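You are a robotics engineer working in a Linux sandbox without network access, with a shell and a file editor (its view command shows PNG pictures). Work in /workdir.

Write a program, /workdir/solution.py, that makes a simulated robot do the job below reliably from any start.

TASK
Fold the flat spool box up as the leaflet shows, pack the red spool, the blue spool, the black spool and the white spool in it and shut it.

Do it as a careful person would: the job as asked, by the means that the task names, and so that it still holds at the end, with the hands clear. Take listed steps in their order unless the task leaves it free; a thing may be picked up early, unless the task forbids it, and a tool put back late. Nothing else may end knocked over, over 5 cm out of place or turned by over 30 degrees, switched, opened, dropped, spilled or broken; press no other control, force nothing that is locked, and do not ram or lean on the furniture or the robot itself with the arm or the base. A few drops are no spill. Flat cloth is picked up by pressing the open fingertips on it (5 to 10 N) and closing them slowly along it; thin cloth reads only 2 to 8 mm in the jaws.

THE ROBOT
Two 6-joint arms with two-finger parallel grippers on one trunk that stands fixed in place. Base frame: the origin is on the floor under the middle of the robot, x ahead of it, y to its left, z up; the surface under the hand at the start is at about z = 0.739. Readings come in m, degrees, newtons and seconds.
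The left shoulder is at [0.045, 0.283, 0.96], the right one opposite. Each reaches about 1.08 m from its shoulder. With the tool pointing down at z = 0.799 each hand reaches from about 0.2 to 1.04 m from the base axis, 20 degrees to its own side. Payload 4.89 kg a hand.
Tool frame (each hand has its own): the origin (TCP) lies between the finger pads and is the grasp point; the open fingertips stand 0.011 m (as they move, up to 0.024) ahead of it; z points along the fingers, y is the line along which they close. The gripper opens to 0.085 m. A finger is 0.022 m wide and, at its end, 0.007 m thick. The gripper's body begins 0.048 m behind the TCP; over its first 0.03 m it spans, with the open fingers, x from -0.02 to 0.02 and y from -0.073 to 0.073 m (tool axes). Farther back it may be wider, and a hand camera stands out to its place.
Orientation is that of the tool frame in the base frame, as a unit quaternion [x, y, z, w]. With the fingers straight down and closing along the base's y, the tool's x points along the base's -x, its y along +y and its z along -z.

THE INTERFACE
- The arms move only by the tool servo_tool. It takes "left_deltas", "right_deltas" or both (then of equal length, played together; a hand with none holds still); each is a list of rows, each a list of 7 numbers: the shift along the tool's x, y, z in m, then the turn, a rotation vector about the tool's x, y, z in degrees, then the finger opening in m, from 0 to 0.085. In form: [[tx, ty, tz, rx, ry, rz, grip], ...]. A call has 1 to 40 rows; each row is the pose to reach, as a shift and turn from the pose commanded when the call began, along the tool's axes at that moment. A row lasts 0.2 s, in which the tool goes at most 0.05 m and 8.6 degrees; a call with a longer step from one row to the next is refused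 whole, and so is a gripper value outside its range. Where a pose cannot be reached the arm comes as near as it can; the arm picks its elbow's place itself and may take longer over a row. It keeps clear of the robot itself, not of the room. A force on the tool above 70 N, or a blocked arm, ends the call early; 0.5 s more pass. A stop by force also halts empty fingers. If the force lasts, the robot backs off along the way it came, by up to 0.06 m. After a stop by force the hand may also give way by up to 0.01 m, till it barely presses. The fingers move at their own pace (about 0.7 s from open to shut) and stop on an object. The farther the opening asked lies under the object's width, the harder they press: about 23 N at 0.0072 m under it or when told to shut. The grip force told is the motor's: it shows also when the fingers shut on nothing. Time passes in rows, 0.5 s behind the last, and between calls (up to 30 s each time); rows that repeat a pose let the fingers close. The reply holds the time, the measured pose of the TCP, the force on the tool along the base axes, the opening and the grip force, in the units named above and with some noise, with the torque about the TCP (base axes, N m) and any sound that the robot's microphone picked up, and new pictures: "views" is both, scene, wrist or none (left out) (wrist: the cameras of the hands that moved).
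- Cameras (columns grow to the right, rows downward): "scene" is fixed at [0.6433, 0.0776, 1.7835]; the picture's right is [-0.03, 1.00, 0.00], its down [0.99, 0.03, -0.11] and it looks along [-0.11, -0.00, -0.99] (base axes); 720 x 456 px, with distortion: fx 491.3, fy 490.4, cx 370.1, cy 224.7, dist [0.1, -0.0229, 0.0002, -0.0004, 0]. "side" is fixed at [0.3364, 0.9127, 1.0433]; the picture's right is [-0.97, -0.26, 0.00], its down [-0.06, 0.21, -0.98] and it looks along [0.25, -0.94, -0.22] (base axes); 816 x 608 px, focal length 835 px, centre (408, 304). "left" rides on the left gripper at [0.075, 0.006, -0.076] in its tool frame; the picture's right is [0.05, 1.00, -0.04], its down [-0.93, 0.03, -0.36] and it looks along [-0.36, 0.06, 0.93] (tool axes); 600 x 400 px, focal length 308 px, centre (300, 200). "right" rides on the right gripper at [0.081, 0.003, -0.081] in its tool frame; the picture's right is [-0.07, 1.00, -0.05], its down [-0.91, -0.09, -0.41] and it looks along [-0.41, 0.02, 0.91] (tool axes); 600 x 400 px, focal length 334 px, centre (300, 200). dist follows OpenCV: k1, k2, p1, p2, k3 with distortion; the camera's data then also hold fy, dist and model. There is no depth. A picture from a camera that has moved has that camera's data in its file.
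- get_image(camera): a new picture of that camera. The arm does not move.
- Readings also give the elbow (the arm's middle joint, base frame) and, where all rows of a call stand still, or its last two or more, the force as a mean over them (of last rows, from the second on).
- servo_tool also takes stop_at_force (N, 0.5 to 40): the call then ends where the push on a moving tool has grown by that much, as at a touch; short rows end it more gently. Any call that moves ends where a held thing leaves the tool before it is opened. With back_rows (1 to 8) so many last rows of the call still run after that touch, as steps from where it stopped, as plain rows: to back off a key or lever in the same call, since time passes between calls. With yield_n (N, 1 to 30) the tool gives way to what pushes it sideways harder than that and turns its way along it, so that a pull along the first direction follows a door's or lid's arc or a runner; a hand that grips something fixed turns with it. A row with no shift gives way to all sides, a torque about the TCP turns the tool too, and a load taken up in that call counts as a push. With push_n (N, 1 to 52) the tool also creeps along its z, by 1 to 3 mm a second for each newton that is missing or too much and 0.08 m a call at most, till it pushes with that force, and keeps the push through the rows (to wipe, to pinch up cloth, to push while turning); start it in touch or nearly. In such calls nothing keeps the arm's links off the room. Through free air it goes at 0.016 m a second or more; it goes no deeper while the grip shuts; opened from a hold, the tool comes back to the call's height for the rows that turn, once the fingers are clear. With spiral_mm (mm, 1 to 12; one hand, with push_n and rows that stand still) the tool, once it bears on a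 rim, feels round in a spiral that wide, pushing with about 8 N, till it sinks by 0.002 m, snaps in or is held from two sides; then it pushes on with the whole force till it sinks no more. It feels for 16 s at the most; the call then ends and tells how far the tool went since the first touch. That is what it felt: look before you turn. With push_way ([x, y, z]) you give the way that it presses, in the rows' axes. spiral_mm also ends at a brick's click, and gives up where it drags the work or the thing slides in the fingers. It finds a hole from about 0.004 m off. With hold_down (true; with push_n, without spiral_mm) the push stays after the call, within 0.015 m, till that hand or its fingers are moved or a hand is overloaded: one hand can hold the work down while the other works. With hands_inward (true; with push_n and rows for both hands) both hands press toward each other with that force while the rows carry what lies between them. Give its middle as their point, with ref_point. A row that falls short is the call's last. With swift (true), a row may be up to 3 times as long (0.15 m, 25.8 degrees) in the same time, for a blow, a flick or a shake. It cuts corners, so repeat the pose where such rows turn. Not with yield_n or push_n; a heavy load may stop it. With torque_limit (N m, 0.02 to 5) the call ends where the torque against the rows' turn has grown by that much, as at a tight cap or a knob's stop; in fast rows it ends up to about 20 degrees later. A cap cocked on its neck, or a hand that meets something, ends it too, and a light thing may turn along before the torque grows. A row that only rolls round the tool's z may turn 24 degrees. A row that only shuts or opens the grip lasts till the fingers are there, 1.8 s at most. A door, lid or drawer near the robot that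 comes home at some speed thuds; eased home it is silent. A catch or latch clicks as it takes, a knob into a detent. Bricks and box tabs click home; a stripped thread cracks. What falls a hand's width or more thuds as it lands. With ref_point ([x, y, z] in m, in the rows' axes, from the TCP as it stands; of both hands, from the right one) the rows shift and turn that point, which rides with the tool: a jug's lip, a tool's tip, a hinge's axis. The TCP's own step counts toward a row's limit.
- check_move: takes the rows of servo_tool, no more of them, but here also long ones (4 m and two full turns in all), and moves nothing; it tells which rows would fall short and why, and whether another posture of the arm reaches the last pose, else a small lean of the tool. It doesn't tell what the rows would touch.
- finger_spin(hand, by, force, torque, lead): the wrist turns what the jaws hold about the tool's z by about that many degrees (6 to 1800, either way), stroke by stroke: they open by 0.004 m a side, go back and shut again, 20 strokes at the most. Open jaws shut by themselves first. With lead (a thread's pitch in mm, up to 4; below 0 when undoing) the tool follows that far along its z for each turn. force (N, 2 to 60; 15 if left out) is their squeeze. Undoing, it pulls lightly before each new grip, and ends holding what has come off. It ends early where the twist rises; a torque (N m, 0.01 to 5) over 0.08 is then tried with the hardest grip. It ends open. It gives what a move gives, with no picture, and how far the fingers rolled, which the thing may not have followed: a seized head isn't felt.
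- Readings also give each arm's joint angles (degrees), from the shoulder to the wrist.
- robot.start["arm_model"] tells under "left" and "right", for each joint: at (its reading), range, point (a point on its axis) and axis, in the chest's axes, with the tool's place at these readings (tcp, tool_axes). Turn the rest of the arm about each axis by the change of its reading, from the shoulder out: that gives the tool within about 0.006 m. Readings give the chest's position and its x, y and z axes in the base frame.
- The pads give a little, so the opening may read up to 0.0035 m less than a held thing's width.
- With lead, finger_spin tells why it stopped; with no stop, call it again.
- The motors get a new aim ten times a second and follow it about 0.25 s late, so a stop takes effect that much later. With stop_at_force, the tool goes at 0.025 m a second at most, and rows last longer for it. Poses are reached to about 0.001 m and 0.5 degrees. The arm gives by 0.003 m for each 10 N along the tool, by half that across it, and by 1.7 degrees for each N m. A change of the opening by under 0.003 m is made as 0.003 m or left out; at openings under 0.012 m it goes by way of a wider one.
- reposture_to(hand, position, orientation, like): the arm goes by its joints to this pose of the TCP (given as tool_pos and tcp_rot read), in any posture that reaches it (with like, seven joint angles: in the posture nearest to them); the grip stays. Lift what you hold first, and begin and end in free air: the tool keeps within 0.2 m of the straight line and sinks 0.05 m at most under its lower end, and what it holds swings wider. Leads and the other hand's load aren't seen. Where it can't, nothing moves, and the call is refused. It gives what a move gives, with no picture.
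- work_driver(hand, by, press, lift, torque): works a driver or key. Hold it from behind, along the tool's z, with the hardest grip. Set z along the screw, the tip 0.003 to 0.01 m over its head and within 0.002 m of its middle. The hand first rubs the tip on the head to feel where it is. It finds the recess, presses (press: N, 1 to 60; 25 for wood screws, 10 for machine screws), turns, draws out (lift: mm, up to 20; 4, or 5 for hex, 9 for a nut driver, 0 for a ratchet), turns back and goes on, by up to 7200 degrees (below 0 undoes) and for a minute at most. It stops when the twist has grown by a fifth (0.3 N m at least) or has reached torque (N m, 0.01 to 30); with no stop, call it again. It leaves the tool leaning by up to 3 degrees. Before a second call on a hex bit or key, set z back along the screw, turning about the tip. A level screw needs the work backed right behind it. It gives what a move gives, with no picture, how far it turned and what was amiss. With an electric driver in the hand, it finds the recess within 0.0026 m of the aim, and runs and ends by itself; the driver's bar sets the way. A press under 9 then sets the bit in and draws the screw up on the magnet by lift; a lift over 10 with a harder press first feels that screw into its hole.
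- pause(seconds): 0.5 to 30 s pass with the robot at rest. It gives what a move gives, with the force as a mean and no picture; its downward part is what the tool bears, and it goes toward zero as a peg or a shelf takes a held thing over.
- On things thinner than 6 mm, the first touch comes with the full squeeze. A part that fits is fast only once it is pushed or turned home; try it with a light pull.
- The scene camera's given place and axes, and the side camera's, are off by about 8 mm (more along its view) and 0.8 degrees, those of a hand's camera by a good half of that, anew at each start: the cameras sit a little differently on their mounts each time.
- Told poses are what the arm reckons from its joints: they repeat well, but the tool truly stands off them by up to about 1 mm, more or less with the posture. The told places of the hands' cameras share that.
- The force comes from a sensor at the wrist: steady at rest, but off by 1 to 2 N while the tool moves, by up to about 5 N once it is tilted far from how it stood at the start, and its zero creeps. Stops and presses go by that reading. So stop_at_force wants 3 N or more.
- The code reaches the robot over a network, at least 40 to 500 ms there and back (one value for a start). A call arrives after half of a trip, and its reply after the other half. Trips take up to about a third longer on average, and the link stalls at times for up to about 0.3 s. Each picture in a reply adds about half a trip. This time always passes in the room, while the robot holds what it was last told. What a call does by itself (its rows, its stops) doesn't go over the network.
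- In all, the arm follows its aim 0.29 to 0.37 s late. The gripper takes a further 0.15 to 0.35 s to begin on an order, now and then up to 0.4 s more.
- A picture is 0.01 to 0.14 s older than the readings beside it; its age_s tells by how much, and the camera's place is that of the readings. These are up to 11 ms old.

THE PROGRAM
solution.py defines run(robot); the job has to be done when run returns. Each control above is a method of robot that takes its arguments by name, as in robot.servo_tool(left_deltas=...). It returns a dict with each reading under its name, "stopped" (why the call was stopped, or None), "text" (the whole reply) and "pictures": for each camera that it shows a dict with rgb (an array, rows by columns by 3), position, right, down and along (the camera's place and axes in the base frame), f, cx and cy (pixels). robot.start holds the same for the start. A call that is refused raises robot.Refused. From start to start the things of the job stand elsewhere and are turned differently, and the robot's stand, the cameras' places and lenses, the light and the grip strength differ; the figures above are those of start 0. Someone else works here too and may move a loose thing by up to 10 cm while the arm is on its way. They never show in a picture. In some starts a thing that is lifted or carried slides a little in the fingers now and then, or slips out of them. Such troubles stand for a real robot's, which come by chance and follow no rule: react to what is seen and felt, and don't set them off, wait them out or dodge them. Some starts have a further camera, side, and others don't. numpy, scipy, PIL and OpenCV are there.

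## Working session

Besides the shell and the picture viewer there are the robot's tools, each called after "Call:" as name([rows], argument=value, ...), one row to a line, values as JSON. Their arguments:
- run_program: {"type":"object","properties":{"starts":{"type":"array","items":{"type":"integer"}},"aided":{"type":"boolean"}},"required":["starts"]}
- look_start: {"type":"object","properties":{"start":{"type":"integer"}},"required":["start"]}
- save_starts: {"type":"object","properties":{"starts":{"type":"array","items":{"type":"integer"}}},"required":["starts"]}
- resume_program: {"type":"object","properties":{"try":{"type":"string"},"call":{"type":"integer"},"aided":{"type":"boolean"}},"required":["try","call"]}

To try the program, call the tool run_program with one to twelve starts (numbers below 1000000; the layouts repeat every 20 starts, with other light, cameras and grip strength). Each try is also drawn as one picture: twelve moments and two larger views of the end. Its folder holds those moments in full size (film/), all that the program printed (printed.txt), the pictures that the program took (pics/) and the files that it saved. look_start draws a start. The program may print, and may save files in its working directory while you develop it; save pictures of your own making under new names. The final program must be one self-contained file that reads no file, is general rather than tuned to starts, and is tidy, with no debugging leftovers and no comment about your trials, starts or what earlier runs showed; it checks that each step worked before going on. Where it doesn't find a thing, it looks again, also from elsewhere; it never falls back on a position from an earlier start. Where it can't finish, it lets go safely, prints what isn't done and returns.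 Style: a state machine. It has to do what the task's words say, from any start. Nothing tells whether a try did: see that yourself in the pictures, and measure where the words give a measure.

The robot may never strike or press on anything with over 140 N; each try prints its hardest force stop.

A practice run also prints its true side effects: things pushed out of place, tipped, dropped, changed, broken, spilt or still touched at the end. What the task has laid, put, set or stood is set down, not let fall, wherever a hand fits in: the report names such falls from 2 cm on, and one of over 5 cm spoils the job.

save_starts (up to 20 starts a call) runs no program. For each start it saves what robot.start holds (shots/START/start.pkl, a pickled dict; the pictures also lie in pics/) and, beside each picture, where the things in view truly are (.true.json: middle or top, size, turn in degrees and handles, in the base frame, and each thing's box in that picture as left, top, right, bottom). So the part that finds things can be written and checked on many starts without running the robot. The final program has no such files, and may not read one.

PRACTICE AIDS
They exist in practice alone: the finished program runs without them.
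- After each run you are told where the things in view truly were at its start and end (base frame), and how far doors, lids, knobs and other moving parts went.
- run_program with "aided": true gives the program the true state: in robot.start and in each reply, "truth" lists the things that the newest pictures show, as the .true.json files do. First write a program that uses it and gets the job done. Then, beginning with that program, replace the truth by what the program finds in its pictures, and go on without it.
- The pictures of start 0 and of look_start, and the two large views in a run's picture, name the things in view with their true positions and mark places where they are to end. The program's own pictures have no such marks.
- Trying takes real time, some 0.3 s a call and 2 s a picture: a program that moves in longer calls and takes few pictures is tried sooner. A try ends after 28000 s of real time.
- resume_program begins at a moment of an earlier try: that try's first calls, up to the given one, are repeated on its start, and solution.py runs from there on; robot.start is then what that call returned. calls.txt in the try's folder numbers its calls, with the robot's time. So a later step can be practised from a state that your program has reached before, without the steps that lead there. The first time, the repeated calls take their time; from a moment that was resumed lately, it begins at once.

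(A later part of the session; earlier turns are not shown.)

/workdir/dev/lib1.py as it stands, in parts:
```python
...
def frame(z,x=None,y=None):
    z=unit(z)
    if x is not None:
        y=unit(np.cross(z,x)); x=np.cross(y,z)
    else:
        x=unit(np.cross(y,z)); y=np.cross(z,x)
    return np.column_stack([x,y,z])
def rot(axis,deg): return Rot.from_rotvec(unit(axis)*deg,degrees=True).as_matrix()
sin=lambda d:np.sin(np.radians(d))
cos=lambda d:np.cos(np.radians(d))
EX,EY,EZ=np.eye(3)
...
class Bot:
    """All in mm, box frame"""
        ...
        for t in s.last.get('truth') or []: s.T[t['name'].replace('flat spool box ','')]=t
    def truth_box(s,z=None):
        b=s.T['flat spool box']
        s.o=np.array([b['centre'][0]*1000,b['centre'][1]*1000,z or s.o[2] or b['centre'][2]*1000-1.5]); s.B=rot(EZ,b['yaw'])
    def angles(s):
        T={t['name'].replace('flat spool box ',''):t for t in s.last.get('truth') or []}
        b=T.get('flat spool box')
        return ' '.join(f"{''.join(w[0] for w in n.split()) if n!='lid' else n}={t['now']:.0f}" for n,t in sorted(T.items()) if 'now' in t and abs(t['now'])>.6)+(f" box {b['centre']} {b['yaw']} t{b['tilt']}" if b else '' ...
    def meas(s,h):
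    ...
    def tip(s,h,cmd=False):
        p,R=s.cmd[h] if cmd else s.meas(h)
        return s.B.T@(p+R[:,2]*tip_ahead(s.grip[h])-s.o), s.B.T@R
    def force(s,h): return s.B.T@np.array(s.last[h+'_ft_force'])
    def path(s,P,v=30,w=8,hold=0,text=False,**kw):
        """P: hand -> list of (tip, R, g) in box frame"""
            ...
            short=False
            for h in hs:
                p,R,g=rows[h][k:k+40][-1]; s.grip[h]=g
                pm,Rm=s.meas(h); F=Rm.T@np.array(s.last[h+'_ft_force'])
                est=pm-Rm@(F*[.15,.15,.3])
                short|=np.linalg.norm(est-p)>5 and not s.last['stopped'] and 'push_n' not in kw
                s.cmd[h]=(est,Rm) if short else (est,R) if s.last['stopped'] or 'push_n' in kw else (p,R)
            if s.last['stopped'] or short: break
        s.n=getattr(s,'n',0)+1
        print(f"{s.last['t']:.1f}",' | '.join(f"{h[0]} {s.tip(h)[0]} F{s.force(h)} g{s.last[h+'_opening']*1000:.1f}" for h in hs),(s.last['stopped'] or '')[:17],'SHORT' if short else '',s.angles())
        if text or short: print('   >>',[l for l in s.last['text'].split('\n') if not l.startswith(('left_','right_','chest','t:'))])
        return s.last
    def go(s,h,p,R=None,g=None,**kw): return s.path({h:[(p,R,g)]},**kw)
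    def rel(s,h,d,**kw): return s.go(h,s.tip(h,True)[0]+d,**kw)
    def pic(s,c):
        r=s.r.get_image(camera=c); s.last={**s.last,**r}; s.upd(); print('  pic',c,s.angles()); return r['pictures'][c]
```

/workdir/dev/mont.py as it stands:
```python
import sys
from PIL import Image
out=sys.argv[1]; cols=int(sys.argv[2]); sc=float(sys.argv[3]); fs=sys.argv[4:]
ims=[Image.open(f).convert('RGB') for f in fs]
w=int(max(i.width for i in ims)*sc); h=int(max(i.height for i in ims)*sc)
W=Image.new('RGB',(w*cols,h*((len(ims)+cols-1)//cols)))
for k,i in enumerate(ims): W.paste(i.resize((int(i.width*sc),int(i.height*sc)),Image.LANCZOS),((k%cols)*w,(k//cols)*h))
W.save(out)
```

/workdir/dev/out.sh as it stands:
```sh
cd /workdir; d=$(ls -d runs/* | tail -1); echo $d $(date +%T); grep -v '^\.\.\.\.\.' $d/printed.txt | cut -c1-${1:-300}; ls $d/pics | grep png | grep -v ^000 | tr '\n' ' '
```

Call:
run_program(starts=[0], aided=true)

```text
start 0: the program ran to its end; ended at 130 s after 34 calls; force stops 0; side effects: reel box is still touched; picture: runs/006_start0/film.png
truly, at the start (base frame, m): flat spool box middle [0.633, 0.008, 0.741], turned -13.0 degrees; red spool middle [0.571, 0.399, 0.751], turned -99.0 degrees; flat spool box inside top [0.633, 0.01, 0.742], turned -13.0 degrees; blue spool middle [0.74, -0.238, 0.751], turned 87.0 degrees; black spool middle [0.503, 0.286, 0.751], turned -131.0 degrees; white spool middle [0.525, -0.241, 0.751], turned -79.0 degrees; flat spool box inner wall middle [0.598, -0.139, 0.741], turned to 0.0 degrees (shut 90.0, open 0.0); flat spool box wall top middle [0.603, -0.117, 0.741], turned to 0.0 degrees (shut 90.0, open 0.0); flat spool box front wall middle [0.609, -0.095, 0.741], turned to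 -0.0 degrees (shut 90.0, open 0.0); flat spool box right front ear middle [0.707, -0.119, 0.741], turned to 0.0 degrees (shut 90.0, open 0.0); flat spool box left lid wing middle [0.592, 0.234, 0.741], turned to 0.0 degrees (shut 90.0, open 0.0); flat spool box left back ear middle [0.559, 0.134, 0.741], turned to 0.0 degrees (shut 90.0, open 0.0); flat spool box left front ear middle [0.51, -0.073, 0.741], turned to 0.0 degrees (shut 90.0, open 0.0); flat spool box right side middle [0.732, -0.015, 0.741], turned to 0.0 degrees (shut 90.0, open 0.0); flat spool box lid middle [0.68, 0.21, 0.741], turned to 0.0 degrees (shut 90.0, open 0.0); flat spool box back wall middle [0.657, 0.112, 0.741], turned to -0.0 degrees (shut 90.0, open 0.0)
truly, at the end (base frame, m): flat spool box middle [0.635, 0.008, 0.741], turned -13.0 degrees; red spool middle [0.571, 0.399, 0.751], turned -99.0 degrees; flat spool box inside top [0.635, 0.01, 0.742], turned -13.0 degrees; blue spool middle [0.74, -0.238, 0.751], turned 87.0 degrees; black spool middle [0.503, 0.286, 0.751], turned -131.0 degrees; white spool middle [0.525, -0.241, 0.751], turned -79.0 degrees; flat spool box left side middle [0.537, 0.031, 0.741], turned to 0.0 degrees (shut 90.0, open 0.0); flat spool box right side middle [0.734, -0.016, 0.741], turned to 0.0 degrees (shut 90.0, open 0.0); flat spool box left front ear middle [0.512, -0.073, 0.741], turned to 0.0 degrees (shut 90.0, open 0.0); flat spool box front wall middle [0.611, -0.096, 0.741], turned to 0.0 degrees (shut 90.0, open 0.0); flat spool box right front ear middle [0.708, -0.12, 0.741], turned to -0.0 degrees (shut 90.0, open 0.0); flat spool box wall top middle [0.605, -0.118, 0.741], turned to -0.0 degrees (shut 90.0, open 0.0); flat spool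 box right back ear middle [0.758, 0.087, 0.741], turned to 0.0 degrees (shut 90.0, open 0.0); flat spool box left back ear middle [0.561, 0.134, 0.741], turned to 0.0 degrees (shut 90.0, open 0.0); flat spool box back wall middle [0.66, 0.111, 0.741], turned to 0.0 degrees (shut 90.0, open 0.0); flat spool box inner wall middle [0.6, -0.14, 0.741], turned to -0.0 degrees (shut 90.0, open 0.0)
truly, parts that move: flat spool box inner wall turns from 90 (shut) to 0 (open) degrees: 0 at the start, 0 to 0 on the way, -0 at the end; flat spool box wall top turns from 90 (shut) to 0 (open) degrees: 0 at the start, 0 to 0 on the way, -0 at the end; flat spool box front wall turns from 90 (shut) to 0 (open) degrees: -0 at the start, -0 to -0 on the way, 0 at the end; flat spool box right front ear turns from 90 (shut) to 0 (open) degrees: 0 at the start, 0 to 0 on the way, -0 at the end; flat spool box left lid wing turns from 90 (shut) to 0 (open) degrees: 0 at the start, 0 to 0 on the way, 0 at the end; flat spool box left back ear turns from 90 (shut) to 0 (open) degrees: 0 at the start, 0 to 0 on the way, 0 at the end; flat spool box left front ear turns from 90 (shut) to 0 (open) degrees: 0 at the start, 0 to 0 on the way, 0 at the end; flat spool box right side turns from 90 (shut) to 0 (open) degrees: 0 at the start, 0 to 0 on the way, 0 at the end
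................................................................................................................................................................................................................................................................................................................................................................................................................................................................................................................................................................................................................................................................................................................................................................................................................................................................................................................................................................................................................................................................................................................................................................................................................................................................................................................................................................................................................................................................................................................................................................................................................................................................................................................................................................................................................................................................................................................................................................................................................................................................................................................................................................................................................................................................................................................................................................................................................................................................................................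...................................................................................................
```

```bash
sh /workdir/dev/out.sh
```

```text
runs/006_start0 07:50:09
4.8 l [ 50.2 -19.4  12.1] F[-0.4 -0.4 -0.1] g0.0 | r [-131.1  -19.5   10.6] F[ 0.1 -0.5 -0.3] g0.0    box [0.633, 0.008, 0.741] -13.0 t0
6.4 l [ 50.3 -19.4   3. ] F[-0.3 -0.6  2.2] g0.0 stopped in row 1    box [0.633, 0.008, 0.741] -13.0 t0
8.5 l [ 50.3 -19.2   2.1] F[-8.8  0.9 29.4] g0.0    box [0.633, 0.008, 0.741] -13.0 t0
10.2 r [-131.5  -19.6    0.1] F[ 0.2 -0.3  0.5] g0.0 stopped in row 1    box [0.633, 0.008, 0.741] -13.0 t0
12.6 r [-131.8  -19.7    0. ] F[-0.7 -1.2  4.6] g0.0    box [0.633, 0.008, 0.741] -13.0 t0
  pic side  box [0.633, 0.008, 0.741] -13.0 t0
15.1 r [-125.8  -20.4    0.3] F[-9.5  0.6  6. ] g0.0    box [0.633, 0.008, 0.741] -13.0 t0
17.1 r [-119.7  -20.3   14.5] F[-0.   0.1  0.3] g0.0    box [0.634, 0.008, 0.741] -13.0 t0
  pic side  box [0.634, 0.008, 0.741] -13.0 t0
19.2 r [-115.4  -19.9   19.6] F[-0.4 -0.1  0.2] g0.0    box [0.634, 0.008, 0.741] -13.0 t0
20.9 r [-127.7  -19.1   19.6] F[ 0.7  0.1 -0.2] g0.0    box [0.634, 0.008, 0.741] -13.0 t0
22.6 r [-127.9  -19.7    2.5] F[-0.5  0.1 -0.1] g0.0    box [0.634, 0.008, 0.741] -13.0 t0
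25.3 r [-104.9  -19.5   22.3] F[-0.3 -0.3 -0.1] g0.0    box [0.634, 0.008, 0.741] -13.0 t0
27.2 r [-128.   -19.3   22.6] F[ 1.1  0.2 -0.2] g0.0    box [0.634, 0.008, 0.741] -13.0 t0
28.7 r [-128.3  -19.3    2.4] F[0.1 0.2 0.6] g0.0    box [0.634, 0.008, 0.741] -13.0 t0
31.6 r [-96.9 -19.5  24.5] F[-0.1 -0.2 -0.1] g0.0    box [0.634, 0.008, 0.741] -13.0 t0
33.7 r [-127.6  -19.8   25. ] F[0.6 0.  0.1] g0.0    box [0.634, 0.008, 0.741] -13.0 t0
35.3 r [-128.1  -19.7    2.7] F[0.  0.3 0.2] g0.0    box [0.634, 0.008, 0.741] -13.0 t0
38.3 r [-89.1 -19.5  24. ] F[-0.7  0.3  0.4] g0.0    box [0.634, 0.008, 0.741] -13.0 t0
40.6 r [-127.7  -19.9   24.8] F[0.4 0.1 0.1] g0.0    box [0.634, 0.008, 0.741] -13.0 t0
42.2 r [-128.2  -19.8    2.3] F[0.2 0.  0.7] g0.0    box [0.634, 0.008, 0.741] -13.0 t0
45.7 r [-80.1 -20.2  22.3] F[-0.4  0.8  0.3] g0.0    box [0.634, 0.008, 0.741] -13.0 t0
48.4 r [-127.7  -19.6   23. ] F[0.  0.4 0.4] g0.0    box [0.634, 0.008, 0.741] -13.0 t0
49.9 r [-127.9  -19.6    2.6] F[-0.3  0.1  0.9] g0.0    box [0.634, 0.008, 0.741] -13.0 t0
53.9 r [-70.1 -19.8  22.3] F[0.2 0.1 0.2] g0.0    box [0.634, 0.008, 0.741] -13.0 t0
56.8 r [-127.5  -19.7   22.1] F[0.1 0.4 0.5] g0.0    box [0.634, 0.008, 0.741] -13.0 t0
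58.2 r [-128.   -19.6    2.6] F[-0.4  0.1  1.1] g0.0    box [0.634, 0.008, 0.741] -13.0 t0
62.5 r [-60.4 -20.2  20.3] F[-3.2  0.3  0.3] g0.0    box [0.635, 0.008, 0.741] -13.0 t0
65.7 r [-127.9  -20.1   20.5] F[0.3 0.5 0.5] g0.0    box [0.635, 0.008, 0.741] -13.0 t0
67.2 r [-128.2  -19.9    2.6] F[-0.2  0.8  1. ] g0.0    box [0.635, 0.008, 0.741] -13.0 t0
 box [0.635, 0.008, 0.741] -13.0 t0
 box [0.635, 0.008, 0.741] -13.0 t0
  pic side  box [0.635, 0.008, 0.741] -13.0 t0
  pic right  box [0.635, 0.008, 0.741] -13.0 t0
008_side.png 011_side.png 044_side.png 045_right.png 
```

```bash
cd /workdir && cat > dev/crop.py <<'E'
import sys
from PIL import Image
x0,y0,x1,y1,sc=map(float,sys.argv[1:6]); fs=sys.argv[6:]
ims=[Image.open(f).convert('RGB').crop((x0,y0,x1,y1)) for f in fs]
w,h=int((x1-x0)*sc),int((y1-y0)*sc); cols=max(1,min(len(ims),1900//w))
W=Image.new('RGB',(w*cols,h*((len(ims)+cols-1)//cols)))
for k,i in enumerate(ims): W.paste(i.resize((w,h),Image.LANCZOS).point(lambda v:int(255*(v/255)**.7)),((k%cols)*w,(k//cols)*h))
W.save('/workdir/dev/m0.png')
E
python3 dev/crop.py 200 60 620 440 2.4 runs/006_start0/pics/008_side.png
```

```text
(no output)
```

View /workdir/dev/m0.png

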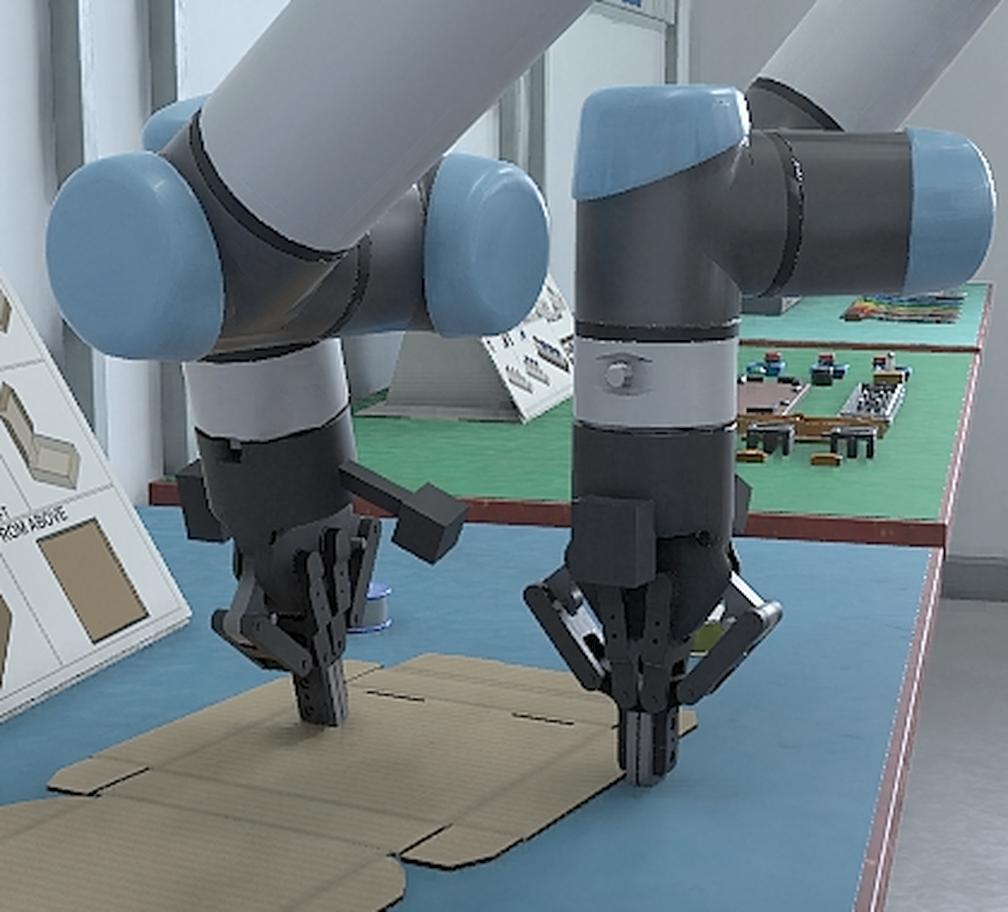

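```bash
cd /workdir && python3 - <<'E'
s=open('dev/lib1.py').read()
s=s.replace("""        s.n=getattr(s,'n',0)+1
        print(""","""        if s.quiet and not short: return s.last
        print(""").replace("s.T={}\n","s.T={}; s.quiet=False\n")
s=s.replace("""(f" box {b['centre']} {b['yaw']} t{b['tilt']}" if b else '')""","""(f" box {b['centre'][0]*1000:.0f},{b['centre'][1]*1000:.0f},{b['yaw']:.0f}"+(f" t{b['tilt']}" if b['tilt'] else '') if b else '')""")
open('dev/lib1.py','w').write(s)
E
cat > dev/e2.py <<'E'
def run(robot):
    b=Bot(robot); b.truth_box(); b.B=rot(EZ,-13.2); b.quiet=True
    L=frame([0,-sin(25),-cos(25)],x=[-1,0,0])
    R=frame([0,0,-1],x=[0,-1,0])
    b.path({'left':[([0,200,150],L,0),([60,30,12],L,0)],'right':[([-50,-200,150],frame([0,0,-1],x=[-1,0,0]),0),([-131,-30,20],R,0)]})
    b.go('left',[60,30,-10],stop_at_force=4)
    b.rel('left',[0,0,0],hold=5,push_n=35,push_way=[0,0,-1],hold_down=True)
    b.pic('side')
    for name,R,g,off in [('back',frame([0,0,-1],x=[0,-1,0]),0,-6),
                     ('back -10',frame([-sin(10),0,-cos(10)],x=[0,-1,0]),0,-6),
                     ('narrow',frame([0,0,-1],x=[-1,0,0]),0,-11),
                     ('pad 4',frame([sin(4),0,-cos(4)],x=[0,-1,0]),70,35),
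                     ('pad 10',frame([sin(10),0,-cos(10)],x=[0,-1,0]),70,35),
                     ]:
        print(name)
        b.go('right',[-126+off,-30,20],R,g,hold=3)
        b.go('right',[-126+off,-30,-8],stop_at_force=4)
        b.rel('right',[0,0,-.3],hold=1)
        for k in range(12):
            b.rel('right',[0,0,1.5 if k else 0],hold=3 if k else 12,push_n=12,push_way=[1,0,0])
            p=b.tip('right')[0];F=b.force('right'); a=b.T['left side']['now']
            print(f'  x{p[0]-off:.1f} z{p[2]:.1f} Fx{F[0]:.1f} Fz{F[2]:.1f} a{a} h{39*sin(a):.1f}')
            if k>2 and a<1: break
        b.rel('right',[-12,0,0]); print(b.angles()); b.rel('right',[0,0,25])
        if b.T['left side']['now']>1.5:
            b.go('right',[-117,-30,40],frame([0,0,-1],x=[0,-1,0]),0,hold=3);b.go('right',[-117,-30,0],stop_at_force=12);b.go('right',[-117,-30,25]); print(b.angles())
    print('.'*3000)
E
cat dev/lib1.py dev/e2.py > solution.py
```

```text
(no output)
```

Call:
run_program(starts=[0], aided=true)

```text
start 0: the program ran to its end; ended at 175 s after 95 calls; force stops 0; side effects: reel box is still touched; picture: runs/007_start0/film.png
truly, at the start (base frame, m): flat spool box middle [0.633, 0.008, 0.741], turned -13.0 degrees; red spool middle [0.571, 0.399, 0.751], turned -99.0 degrees; flat spool box inside top [0.633, 0.01, 0.742], turned -13.0 degrees; blue spool middle [0.74, -0.238, 0.751], turned 87.0 degrees; black spool middle [0.503, 0.286, 0.751], turned -131.0 degrees; white spool middle [0.525, -0.241, 0.751], turned -79.0 degrees; flat spool box inner wall middle [0.598, -0.139, 0.741], turned to 0.0 degrees (shut 90.0, open 0.0); flat spool box wall top middle [0.603, -0.117, 0.741], turned to 0.0 degrees (shut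 90.0, open 0.0); flat spool box front wall middle [0.609, -0.095, 0.741], turned to -0.0 degrees (shut 90.0, open 0.0); flat spool box right front ear middle [0.707, -0.119, 0.741], turned to 0.0 degrees (shut 90.0, open 0.0); flat spool box left lid wing middle [0.592, 0.234, 0.741], turned to 0.0 degrees (shut 90.0, open 0.0); flat spool box left back ear middle [0.559, 0.134, 0.741], turned to 0.0 degrees (shut 90.0, open 0.0); flat spool box left front ear middle [0.51, -0.073, 0.741], turned to 0.0 degrees (shut 90.0, open 0.0); flat spool box right side middle [0.732, -0.015, 0.741], turned to 0.0 degrees (shut 90.0, open 0.0); flat spool box lid middle [0.68, 0.21, 0.741], turned to 0.0 degrees (shut 90.0, open 0.0); flat spool box back wall middle [0.657, 0.112, 0.741], turned to -0.0 degrees (shut 90.0, open 0.0)
truly, at the end (base frame, m): flat spool box middle [0.639, 0.007, 0.741], turned -12.0 degrees; red spool middle [0.571, 0.399, 0.751], turned -99.0 degrees; flat spool box inside top [0.64, 0.008, 0.742], turned -12.0 degrees; blue spool middle [0.74, -0.238, 0.751], turned 87.0 degrees; black spool middle [0.503, 0.286, 0.751], turned -131.0 degrees; white spool middle [0.525, -0.241, 0.751], turned -79.0 degrees; flat spool box left side middle [0.541, 0.028, 0.743], turned to 7.3 degrees (shut 90.0, open 0.0); flat spool box right side middle [0.738, -0.015, 0.741], turned to 0.0 degrees (shut 90.0, open 0.0); flat spool box right back ear middle [0.76, 0.089, 0.741], turned to 0.0 degrees (shut 90.0, open 0.0); flat spool box back wall middle [0.662, 0.111, 0.741], turned to 0.0 degrees (shut 90.0, open 0.0); flat spool box left front ear middle [0.518, -0.077, 0.743], turned to 0.0 degrees (shut 90.0, open 0.0); flat spool box left back ear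 middle [0.563, 0.131, 0.743], turned to 0.0 degrees (shut 90.0, open 0.0); flat spool box front wall middle [0.617, -0.097, 0.741], turned to -0.0 degrees (shut 90.0, open 0.0); flat spool box right front ear middle [0.716, -0.119, 0.741], turned to -0.0 degrees (shut 90.0, open 0.0); flat spool box wall top middle [0.612, -0.12, 0.741], turned to -0.0 degrees (shut 90.0, open 0.0); flat spool box right lid wing middle [0.773, 0.193, 0.741], turned to 0.0 degrees (shut 90.0, open 0.0)
truly, parts that move: flat spool box inner wall turns from 90 (shut) to 0 (open) degrees: 0 at the start, 0 to 0 on the way, -0 at the end; flat spool box wall top turns from 90 (shut) to 0 (open) degrees: 0 at the start, 0 to 0 on the way, -0 at the end; flat spool box front wall turns from 90 (shut) to 0 (open) degrees: -0 at the start, -0 to -0 on the way, -0 at the end; flat spool box right front ear turns from 90 (shut) to 0 (open) degrees: 0 at the start, 0 to 0 on the way, -0 at the end; flat spool box left lid wing turns from 90 (shut) to 0 (open) degrees: 0 at the start, 0 to 0 on the way, 0 at the end; flat spool box left back ear turns from 90 (shut) to 0 (open) degrees: 0 at the start, 0 to 0 on the way, 0 at the end; flat spool box left front ear turns from 90 (shut) to 0 (open) degrees: 0 at the start, 0 to 0 on the way, 0 at the end; flat spool box right side turns from 90 (shut) to 0 (open) degrees: 0 at the start, 0 to 0 on the way, 0 at the end
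................................................................................................................................................................................................................................................................................................................................................................................................................................................................................................................................................................................................................................................................................................................................................................................................................................................................................................................................................................................................................................................................................................................................................................................................................................................................................................................................................................................................................................................................................................................................................................................................................................................................................................................................................................................................................................................................................................................................................................................................................................................................................................................................................................................................................................................................................................................................................................................................................................................................................................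...................................................................................................
```

```bash
sh /workdir/dev/out.sh
```

```text
runs/007_start0 07:58:04
  pic side  box 633,8,-13
back
  x-118.7 z0.2 Fx-11.3 Fz4.2 a-0.0 h-0.0
  x-118.3 z0.2 Fx-10.4 Fz-0.4 a0.1 h0.1
  x-117.8 z1.0 Fx-10.8 Fz0.0 a1.4 h1.0
  x-117.2 z2.5 Fx-11.3 Fz0.0 a3.6 h2.4
  x-116.3 z4.1 Fx-12.7 Fz-0.4 a6.0 h4.1
  x-116.3 z5.1 Fx-10.8 Fz-1.6 a7.4 h5.0
  x-115.1 z6.6 Fx-12.4 Fz-1.8 a10.1 h6.8
  x-115.0 z8.1 Fx-10.7 Fz-2.2 a12.1 h8.2
  x-114.3 z9.7 Fx-10.6 Fz-2.8 a14.1 h9.5
  x-108.9 z13.4 Fx0.0 Fz0.0 a0.1 h0.1
 box 637,8,-13
back -10
  x-115.9 z0.8 Fx-10.8 Fz5.0 a0.1 h0.1
  x-115.5 z0.9 Fx-11.7 Fz0.4 a0.2 h0.1
  x-115.3 z1.6 Fx-11.6 Fz-0.1 a1.5 h1.0
  x-114.8 z3.5 Fx-12.0 Fz-1.2 a4.0 h2.7
  x-114.7 z4.8 Fx-12.3 Fz-1.0 a6.2 h4.2
  x-114.6 z6.3 Fx-10.0 Fz-2.1 a8.3 h5.6
  x-114.1 z7.6 Fx-11.5 Fz-2.8 a10.3 h7.0
  x-113.9 z8.8 Fx-11.3 Fz-2.4 a11.9 h8.0
  x-113.1 z10.4 Fx-10.9 Fz-4.0 a14.6 h9.8
  x-112.9 z11.6 Fx-11.2 Fz-3.1 a15.2 h10.2
  x-104.9 z15.4 Fx0.1 Fz0.4 a0.1 h0.1
 box 638,7,-13
narrow
  x-115.3 z0.2 Fx-13.2 Fz5.5 a0.1 h0.1
  x-115.3 z0.4 Fx-9.7 Fz0.2 a0.4 h0.3
  x-115.0 z1.2 Fx-11.9 Fz-0.4 a1.6 h1.1
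  x-114.9 z2.4 Fx-12.1 Fz-0.4 a3.3 h2.2
  x-114.6 z4.1 Fx-11.6 Fz-0.9 a5.7 h3.9
  x-114.5 z5.4 Fx-11.3 Fz-1.1 a7.9 h5.4
  x-114.1 z6.8 Fx-11.1 Fz-2.0 a10.0 h6.8
  x-113.8 z8.2 Fx-11.1 Fz-2.5 a11.9 h8.0
  x-113.5 z9.4 Fx-11.5 Fz-3.0 a13.7 h9.2
  x-113.2 z10.4 Fx-10.8 Fz-2.9 a15.3 h10.3
  x-105.4 z14.1 Fx-0.7 Fz0.7 a1.6 h1.1
  x-91.8 z15.9 Fx-0.5 Fz0.8 a1.6 h1.1
ls=2 box 639,7,-13
ls=1 box 639,7,-13
pad 4
  x-113.0 z2.1 Fx-10.4 Fz1.8 a1.1 h0.7
  x-112.7 z2.5 Fx-11.9 Fz0.7 a1.8 h1.2
  x-112.2 z3.9 Fx-12.2 Fz0.4 a4.4 h3.0
  x-112.5 z5.2 Fx-12.1 Fz-0.1 a6.0 h4.1
  x-112.1 z7.1 Fx-11.4 Fz-0.1 a8.4 h5.7
  x-111.8 z8.2 Fx-12.0 Fz-0.8 a10.4 h7.0
  x-111.7 z9.5 Fx-11.3 Fz-1.4 a12.1 h8.2
  x-111.4 z10.3 Fx-11.5 Fz-1.8 a13.6 h9.2
  x-110.8 z11.8 Fx-10.9 Fz-2.2 a15.5 h10.4
  x-110.4 z13.4 Fx-10.2 Fz-1.6 a17.4 h11.7
  x-110.0 z15.1 Fx-10.5 Fz-2.1 a19.6 h13.1
  x-109.0 z16.4 Fx-11.1 Fz-0.7 a20.9 h13.9
ls=6 box 639,7,-12
ls=5 box 639,7,-12
pad 10
  x-111.6 z6.1 Fx-12.0 Fz1.9 a5.4 h3.7
  x-111.4 z6.8 Fx-12.2 Fz1.1 a7.0 h4.8
  x-111.3 z8.5 Fx-12.0 Fz0.9 a9.3 h6.3
  x-111.2 z9.6 Fx-11.9 Fz0.7 a10.9 h7.4
  x-110.7 z11.2 Fx-11.6 Fz0.5 a13.3 h9.0
  x-110.4 z12.1 Fx-11.8 Fz0.0 a14.6 h9.8
  x-109.9 z14.0 Fx-11.3 Fz-0.7 a17.3 h11.6
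  x-109.6 z15.4 Fx-11.7 Fz-0.7 a19.8 h13.2
  x-108.8 z17.3 Fx-11.9 Fz-0.9 a22.5 h14.9
  x-108.1 z19.1 Fx-10.4 Fz-0.8 a25.2 h16.6
  x-107.4 z20.4 Fx-11.2 Fz0.1 a27.9 h18.2
  x-106.7 z22.0 Fx-10.4 Fz0.4 a30.5 h19.8
ls=12 box 640,7,-12
ls=7 box 639,7,-12
005_side.png 
```

```bash
cd /workdir
cat > dev/dims.py <<'E'
import json,glob,numpy as np,collections
D=[]
for s in range(20):
    T={}
    for f in glob.glob(f'shots/{s}/pics/*.true.json'):
        for t in json.load(open(f))['things']: T[t['name']]=t
    P={}
    for n,t in T.items():
        if n.startswith('flat'):
            for k in('centre','pivot','top'):
                if k in t: P[n[15:],k]=np.array(t[k][:2])*1000
    D.append([P,P['','centre'].copy(),np.radians(T['flat spool box']['yaw'])])
for it in range(5):
    M=collections.defaultdict(list)
    for P,c,a in D:
        R=np.array([[np.cos(a),np.sin(a)],[-np.sin(a),np.cos(a)]])
        for k,p in P.items(): M[k].append(R@(p-c))
    S={k:np.std(v,0) for k,v in M.items()}; M={k:np.mean(v,0) for k,v in M.items()}
    for d in D:
        A=np.array([M[k] for k in d[0]])@[1,1j]; B=np.array(list(d[0].values()))@[1,1j]
        a=np.angle(np.sum((B-B.mean())*np.conj(A-A.mean()))); c=B.mean()-A.mean()*np.exp(1j*a); d[1]=np.array([c.real,c.imag]); d[2]=a
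for k in sorted(M):
    if 'left' not in k[0]: print(k,M[k].round(2),S[k].round(1))
E
python3 dev/dims.py
python3 - <<'E'
s=open('/workdir/dev/lib1.py').read()
a=s.index("    def truth_box"); b=s.index("    def angles")
s=s[:a]+'''    def truth_pose(s):
        T={t['name'].replace('flat spool box ',''):t for t in s.last.get('truth') or []}
        M={('flat spool box','centre'):0,('left side','pivot'):-81.5,('right side','pivot'):81.5,('front wall','pivot'):-86.6j,('back wall','pivot'):86.6j}
        flat=lambda n:abs(s.T.get(n,{'now':0})['now'])<2
        if flat('back wall'): M.update({('lid','pivot'):125.9j,('lid','centre'):207.2j,('lid flap','pivot'):288.4j,('left lid wing','pivot'):-77.3+207.2j,('right lid wing','pivot'):77.3+207.2j})
        if flat('front wall'): M.update({('wall top','pivot'):-125.6j,('inner wall','pivot'):-132.1j})
        K=[k for k in M if k[0] in T]
        A=np.array([M[k] for k in K]); B=np.array([T[k[0]][k[1]][:2] for k in K])@[1000,1000j]
        y=np.radians(T['flat spool box']['yaw'])
        a=np.angle(np.sum((B-B.mean())*np.conj(A-A.mean()))+57**2*np.exp(1j*y)); c=B.mean()-A.mean()*np.exp(1j*a)
        return c.real,c.imag,np.degrees(a)
    def truth_box(s,z=None):
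        x,y,a=s.truth_pose()
        s.o=np.array([x,y,z or s.o[2] or s.T['flat spool box']['centre'][2]*1000-1.5]); s.B=rot(EZ,a)
'''+s[b:]
s=s.replace("""f" box {b['centre'][0]*1000:.0f},{b['centre'][1]*1000:.0f},{b['yaw']:.0f}\"""","""' box %.1f,%.1f,%.1f'%s.truth_pose()""")
open('/workdir/dev/lib1.py','w').write(s)
E
cat > dev/f1.py <<'E'
def wall_pose(hinge,out,L,a,d,tilt,g,cam):
    """tip pose so that the outer pad bears on a wall at angle a; out = outward direction when flat"""
    out=np.array(out,float); hinge=np.array(hinge,float)
    u=out*cos(a)+EZ*sin(a); n=out*sin(a)-EZ*cos(a)
    up=out*sin(tilt)+EZ*cos(tilt); inn=-out*cos(tilt)+EZ*sin(tilt)
    e=hinge+u*L+n*1.5-d*(up if a<90-tilt else u)
    return e+inn*g/2,frame(-up,x=cam),g
def hold(b,h,p,R,F=35):
    b.go(h,[p[0],p[1],12],R,0)
    b.go(h,[p[0],p[1],-10],stop_at_force=4)
    b.rel(h,[0,0,0],hold=5,push_n=F,push_way=[0,0,-1],hold_down=True)
def lift_edge(b,h,hinge,out,L,cam,N,angles,tilt=7,g=36):
    out=np.array(out,float)
    p,R,g=wall_pose(hinge,out,L,0,0,tilt,g,cam); p=p+out*4
    z=max(b.tip(h)[0][2],60)
    b.path({h:[([*b.tip(h)[0][:2],z],),([p[0],p[1],z],R,g),(p+[0,0,10],)]})
    b.go(h,p-[0,0,8],stop_at_force=4)
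    b.rel(h,[0,0,-.2],hold=6,push_n=N,push_way=-out)
    p=b.tip(h,True)[0]
    b.path({h:[(p-out*L*(1-cos(a))+EZ*L*sin(a),) for a in angles]},push_n=N,push_way=-out)
E
cat > dev/e2.py <<'E'
def run(robot):
    b=Bot(robot); b.truth_box()
    L=frame([0,-sin(25),-cos(25)],x=[-1,0,0])
    R=frame([0,0,-1],x=[0,-1,0])
    b.path({'left':[([0,200,150],L,0),([0,200,150],L,0)],'right':[([-50,-200,150],frame([0,0,-1],x=[-1,0,0]),85),([0,0,15],R,85)]})
    b.go('right',[0,0,-10],stop_at_force=4)
    b.rel('right',[0,0,0],hold=3,push_n=8)
    b.rel('right',[-15,0,0],v=3,push_n=8)
    b.rel('right',[0,0,0],R=rot(EZ,13)@R,w=2,push_n=8)
    b.rel('right',[0,0,30]); b.truth_box()
    b.go('right',[-100,-30,60],R); b.pic('side')
    hold(b,'left',[0,55],L)
    for sg,As in ((-1,(60,75,90,100,110,120)),(1,(112,))):
        hinge=[81.5*sg,-20,1.5]; out=[sg,0,0]
        lift_edge(b,'right',hinge,out,39.5,-EY,16,range(4,53,4))
        b.rel('right',[sg*12,0,0]); b.truth_box()
        W=lambda a,d=11:wall_pose(hinge,out,39.5,a,d,15,36,-EY)
        p,R_,g=W(30); b.path({'right':[(p+[sg*8,0,15],R_),(p+[sg*8,0,0],)]})
        for A in As:
            b.path({'right':[W(a) for a in np.linspace(30,A,10)]},hold=2)
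            b.path({'right':[W(a) for a in np.linspace(A,30,5)]},hold=2)
        b.last=robot.pause(seconds=30);print(b.angles())
        b.rel('right',[0,0,50])
    b.pic('side');b.pic('right')
    print('.'*3000)
E
cat dev/lib1.py dev/f1.py dev/e2.py > solution.py
```

```text
('', 'centre') [-0.02  0.  ] [0.2 0.3]
('back wall', 'centre') [-8.0000e-02  1.0637e+02] [0.3 0.3]
('back wall', 'pivot') [2.000e-02 8.678e+01] [0.3 0.2]
('front wall', 'centre') [-1.0000e-01 -1.0621e+02] [0.2 0.2]
('front wall', 'pivot') [ -0.1  -86.53] [0.3 0.3]
('inner wall', 'centre') [  -0.17 -151.47] [0.3 0.2]
('inner wall', 'pivot') [-1.3000e-01 -1.3226e+02] [0.3 0.3]
('inside', 'top') [-0.06  1.86] [0.3 0.3]
('lid', 'centre') [-1.0000e-02  2.0745e+02] [0.3 0.3]
('lid', 'pivot') [5.0000e-02 1.2573e+02] [0.3 0.3]
('lid flap', 'centre') [-4.0000e-02  3.0396e+02] [0.3 0.2]
('lid flap', 'pivot') [7.0000e-02 2.8873e+02] [0.2 0.3]
('right back ear', 'centre') [100.85 105.74] [0.1 0.2]
('right back ear', 'pivot') [101.68  83.3 ] [0.3 0.3]
('right front ear', 'centre') [ 100.91 -107.33] [0.3 0.3]
('right front ear', 'pivot') [101.66 -83.21] [0.2 0.3]
('right lid wing', 'centre') [ 91.77 209.94] [0.3 0.3]
('right lid wing', 'pivot') [ 77.   207.33] [0.2 0.3]
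('right side', 'centre') [1.0131e+02 7.0000e-02] [0.3 0.3]
('right side', 'pivot') [81.68  0.22] [0.3 0.2]
('wall top', 'centre') [  -0.3  -129.01] [0.3 0.3]
('wall top', 'pivot') [  -0.15 -125.38] [0.2 0.3]
```

Call:
run_program(starts=[0], aided=true)

```text
start 0: the program ran to its end; ended at 153 s after 43 calls; force stops 0; side effects: reel box is still touched; picture: runs/008_start0/film.png
truly, at the start (base frame, m): flat spool box middle [0.633, 0.008, 0.741], turned -13.0 degrees; red spool middle [0.571, 0.399, 0.751], turned -99.0 degrees; flat spool box inside top [0.633, 0.01, 0.742], turned -13.0 degrees; blue spool middle [0.74, -0.238, 0.751], turned 87.0 degrees; black spool middle [0.503, 0.286, 0.751], turned -131.0 degrees; white spool middle [0.525, -0.241, 0.751], turned -79.0 degrees; flat spool box inner wall middle [0.598, -0.139, 0.741], turned to 0.0 degrees (shut 90.0, open 0.0); flat spool box wall top middle [0.603, -0.117, 0.741], turned to 0.0 degrees (shut 90.0, open 0.0); flat spool box front wall middle [0.609, -0.095, 0.741], turned to -0.0 degrees (shut 90.0, open 0.0); flat spool box right front ear middle [0.707, -0.119, 0.741], turned to 0.0 degrees (shut 90.0, open 0.0); flat spool box left lid wing middle [0.592, 0.234, 0.741], turned to 0.0 degrees (shut 90.0, open 0.0); flat spool box left back ear middle [0.559, 0.134, 0.741], turned to 0.0 degrees (shut 90.0, open 0.0); flat spool box left front ear middle [0.51, -0.073, 0.741], turned to 0.0 degrees (shut 90.0, open 0.0); flat spool box right side middle [0.732, -0.015, 0.741], turned to 0.0 degrees (shut 90.0, open 0.0); flat spool box lid middle [0.68, 0.21, 0.741], turned to 0.0 degrees (shut 90.0, open 0.0); flat spool box back wall middle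 [0.657, 0.112, 0.741], turned to -0.0 degrees (shut 90.0, open 0.0)
truly, at the end (base frame, m): flat spool box middle [0.636, 0.008, 0.741], turned -13.0 degrees; red spool middle [0.571, 0.399, 0.751], turned -99.0 degrees; flat spool box inside top [0.636, 0.01, 0.742], turned -13.0 degrees; blue spool middle [0.74, -0.238, 0.751], turned 87.0 degrees; black spool middle [0.503, 0.286, 0.751], turned -131.0 degrees; white spool middle [0.525, -0.241, 0.751], turned -79.0 degrees; flat spool box back wall middle [0.66, 0.112, 0.741], turned to 0.0 degrees (shut 90.0, open 0.0); flat spool box right side middle [0.734, -0.015, 0.744], turned to 8.2 degrees (shut 90.0, open 0.0); flat spool box left back ear middle [0.571, 0.132, 0.757], turned to 0.0 degrees (shut 90.0, open 0.0); flat spool box right back ear middle [0.758, 0.088, 0.744], turned to 0.0 degrees (shut 90.0, open 0.0); flat spool box left side middle [0.547, 0.029, 0.758], turned to 58.2 degrees (shut 90.0, open 0.0); flat spool box right front ear middle [0.71, -0.119, 0.744], turned to 0.0 degrees (shut 90.0, open 0.0); flat spool box lid middle [0.683, 0.21, 0.741], turned to -0.0 degrees (shut 90.0, open 0.0); flat spool box front wall middle [0.612, -0.095, 0.741], turned to -0.0 degrees (shut 90.0, open 0.0); flat spool box wall top middle [0.607, -0.118, 0.741], turned to -0.0 degrees (shut 90.0, open 0.0); flat spool box right lid wing middle [0.773, 0.192, 0.741], turned to 0.0 degrees (shut 90.0, open 0.0)
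truly, parts that move: flat spool box inner wall turns from 90 (shut) to 0 (open) degrees: 0 at the start, 0 to 0 on the way, -0 at the end; flat spool box wall top turns from 90 (shut) to 0 (open) degrees: 0 at the start, 0 to 0 on the way, -0 at the end; flat spool box front wall turns from 90 (shut) to 0 (open) degrees: -0 at the start, -0 to -0 on the way, -0 at the end; flat spool box right front ear turns from 90 (shut) to 0 (open) degrees: 0 at the start, 0 to 0 on the way, 0 at the end; flat spool box left lid wing turns from 90 (shut) to 0 (open) degrees: 0 at the start, 0 to 0 on the way, -0 at the end; flat spool box left back ear turns from 90 (shut) to 0 (open) degrees: 0 at the start, 0 to 0 on the way, 0 at the end; flat spool box left front ear turns from 90 (shut) to 0 (open) degrees: 0 at the start, 0 to 0 on the way, 0 at the end; flat spool box right side turns from 90 (shut) to 0 (open) degrees: 0 at the start, 0 to 10.4 on the way, 8.2 at the end
........................................................................................................................................................................................................................................................................................................................................................................................................................................................................................................................................................................................................................................................................................................................................................................................................................................................................................................................................................................................................................................................................................................................................................................................................................................................................................................................................................................................................................................................................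...........................................................................................................................................................................................................................................................................................................................................................................................................................................................................................................................................................................................................................................................................................................................................................................................................................................................................................................................................................................................................................................................................................................................
```

```bash
sh /workdir/dev/out.sh
```

```text
runs/008_start0 08:03:18
4.9 l [ -0.1 200.8 149.8] F[-0.5 -0.8 -0.4] g0.0 | r [-0.1  0.1 15. ] F[-0.1 -0.2 -0.2] g85.3    box 633.0,8.4,-13.2
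6.6 r [ 0.  -0.2  2.9] F[0.6 0.9 1.5] g85.3 stopped in row 1    box 633.0,8.4,-13.2
8.4 r [ 0.  -0.2  2.7] F[-1.2 -1.2  8.9] g85.6    box 633.0,8.4,-13.2
10.5 r [-12.8   0.1   2.1] F[ 4.8 -0.1  6.7] g86.4    box 633.0,8.4,-13.2
12.8 r [-14.1   0.    2. ] F[1.1 0.1 7.2] g86.1    box 633.0,8.4,-13.2
13.9 r [-15.   -0.7  28.7] F[ 0.   0.3 -0.4] g85.3    box 633.0,8.4,-13.2
15.6 r [-101.1  -30.1   58.5] F[0.5 0.4 0.4] g85.3    box 633.0,8.5,-13.2
  pic side  box 633.0,8.5,-13.2
18.4 l [ 1.4 55.8 11.6] F[-0.2 -0.7  0.3] g0.0    box 633.0,8.4,-13.2
19.9 l [ 1.2 55.8  4. ] F[ 0.2 -1.3  1.5] g0.0 stopped in row 1    box 633.0,8.4,-13.2
22.0 l [ 1.3 55.9  2.5] F[-9.7 -1.  34.8] g0.0    box 632.9,8.4,-13.2
23.8 r [-108.5  -19.7   11.3] F[0.4 0.4 0.9] g35.9    box 633.1,8.5,-13.3
25.4 r [-108.4  -19.7    2.7] F[-0.7  0.3  1.2] g35.9 stopped in row 1    box 633.2,8.4,-13.3
27.8 r [-99.1 -19.9   2.3] F[-14.5  -1.7   2.3] g39.2    box 634.0,8.3,-13.2
31.3 r [-79.6 -19.9  33.5] F[-0.2  0.3  0.1] g35.9   ls=14 box 635.5,7.9,-12.9
33.3 r [-91.5 -19.3  33.3] F[ 0.   0.4 -0.1] g35.9   ls=14 box 635.6,8.0,-12.8
34.8 r [-103.7  -19.1   13.9] F[0.1 0.7 0.7] g35.9   ls=14 box 635.7,8.0,-12.9
38.1 r [-88.1 -19.3  31.4] F[-17.6  -0.7   8.8] g40.0   ls=44 box 636.7,7.7,-12.7
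40.4 r [-98.8 -19.4  14.3] F[-7.6 -0.8  4.3] g38.1   ls=14 box 636.9,7.7,-12.5
43.7 r [-77.8 -19.3  39.4] F[-15.4  -2.8  17.2] g39.7   ls=63 box 637.5,7.6,-12.6
46.0 r [-98.3 -19.2  15.4] F[-5.3 -1.8  4.8] g37.5   ls=15 box 637.6,7.7,-12.6
49.4 r [-67.3 -19.2  35.1] F[-5.2  0.3  3.1] g37.3   ls=81 box 637.7,7.7,-12.7
51.7 r [-95.9 -19.5  13.8] F[0.5 0.2 1. ] g35.9   ls=41 box 637.7,7.7,-12.7
55.1 r [-61.7 -19.3  35.6] F[-5.5 -0.1  3.6] g37.3   ls=91 box 637.7,7.7,-12.7
57.4 r [-95.5 -19.2  13.8] F[ 0.  -0.1  0.7] g35.9   ls=46 box 637.7,7.7,-12.7
60.7 r [-56.7 -19.2  35. ] F[-5.   0.6  3.2] g37.3   ls=100 box 637.7,7.7,-12.7
63.0 r [-95.9 -19.8  14. ] F[0.3 0.4 1.5] g35.9   ls=52 box 637.7,7.7,-12.7
66.3 r [-51.6 -19.4  33.3] F[-4.4 -1.2  4.3] g37.3   ls=111 box 637.7,7.7,-12.7
68.7 r [-95.2 -19.1  13.7] F[0.1 0.4 0.4] g35.9   ls=58 box 637.7,7.7,-12.7
ls=58 box 637.6,7.7,-12.6
100.8 r [-95.5 -19.5  63.9] F[-0.1  0.4  1. ] g35.9   ls=58 box 637.6,7.7,-12.6
103.9 r [108.1 -18.6  12.5] F[-0.6  0.5  0.3] g35.9   ls=58 box 637.6,7.7,-12.6
105.5 r [107.5 -18.8   2.5] F[-0.4  0.3  0.3] g35.9 stopped in row 1   ls=58 box 637.6,7.7,-12.6
108.5 r [100.8 -19.6   3.5] F[14.   0.3  0.6] g39.7   ls=58 rs=2 box 636.7,8.1,-12.9
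112.0 r [ 69.5 -18.9  33.6] F[0.3 0.3 0. ] g36.5   ls=58 rs=10 box 635.9,8.3,-13.1
113.1 r [ 81.4 -19.1  32.9] F[-0.  -0.3  0.1] g36.5   ls=58 rs=10 box 635.9,8.3,-13.1
114.6 r [104.4 -19.8  13.8] F[0.1 0.  0.1] g36.5   ls=58 rs=10 box 635.8,8.4,-13.1
118.0 r [ 54.9 -20.5  33.1] F[0.1 0.  0.1] g36.5   ls=58 rs=10 box 636.0,8.3,-13.1
120.3 r [ 96.7 -19.9  13.9] F[-1.2 -0.2  1.6] g36.5   ls=58 rs=7 box 636.0,8.3,-13.1
ls=58 rs=7 box 636.1,8.1,-13.1
152.3 r [ 96.4 -20.3  63.6] F[ 0.3  0.2 -0.4] g36.5   ls=58 rs=8 box 636.1,8.2,-13.1
  pic side ls=58 rs=8 box 636.1,8.2,-13.1
  pic right ls=58 rs=8 box 636.1,8.2,-13.1
010_side.png 058_side.png 059_right.png 
```

```bash
cd /workdir
python3 - <<'E'
s=open('/workdir/dev/f1.py').read()
s=s.replace("for a in angles]},push_n=N,push_way=-out)","for a in angles]})")
s+='''
def fold_side(b,h,sg,As,cam=-EY,y=-20):
    hinge=np.array([81.7*sg,y,1.5]); out=np.array([sg,0,0])
    lift_edge(b,h,hinge,out,39.3,cam,17,range(4,33,4),tilt=6,g=40)
    p=b.tip(h,True)[0]
    b.path({h:[(p+out*3-EZ*7,),(p+out*6-EZ*12,),(p+out*14-EZ*12,)]},v=4); b.truth_box()
    def W(a,d=None): return wall_pose(hinge,out,39.3,a,np.interp(a,[40,70],[3,11]) if d is None else d,20,40,cam)
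    p,R_,g=W(10); b.path({h:[(p+out*5+EZ*3,R_),(p+out*5,)]})
    b.path({h:[(W(a)[0]-out*3*(a<45),) for a in np.linspace(10,70,13)]},hold=2)
    a0=70
    for A in As:
        b.path({h:[W(a) for a in np.linspace(a0,A,10)]},hold=2)
        a0=.5*A-10
        b.path({h:[W(a) for a in np.linspace(A,a0,8)]},hold=2)
    b.rel(h,[0,0,50])
'''
open('/workdir/dev/f1.py','w').write(s)
E
cat > dev/e2.py <<'E'
def run(robot):
    b=Bot(robot); b.truth_box()
    L=frame([0,-sin(25),-cos(25)],x=[-1,0,0])
    R=frame([0,0,-1],x=[0,-1,0])
    b.path({'left':[([0,200,150],L,0),([0,200,150],L,0)],'right':[([-50,-200,150],frame([0,0,-1],x=[-1,0,0]),85),([-100,-130,100],R,40)]},views='scene')
    hold(b,'left',[0,55],L)
    fold_side(b,'right',-1,(110,130,145,160,170,178))
    fold_side(b,'right',1,(165,))
    b.pic('side');b.pic('right')
    print('.'*3000)
E
cat dev/lib1.py dev/f1.py dev/e2.py > solution.py
cat > dev/out.sh <<'E'
cd /workdir; for d in $(ls -d runs/* | tail -${1:-1}); do echo $d $(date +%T); grep -v '^\.\.\.\.\.' $d/printed.txt | sed 's/stopped in row/stop/; s/  */ /g' | cut -c1-${2:-300}; ls $d/pics | grep png | grep -v ^000 | tr '\n' ' '; tail -1 $d/calls.txt; done
E
```

```text
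(no output)
```

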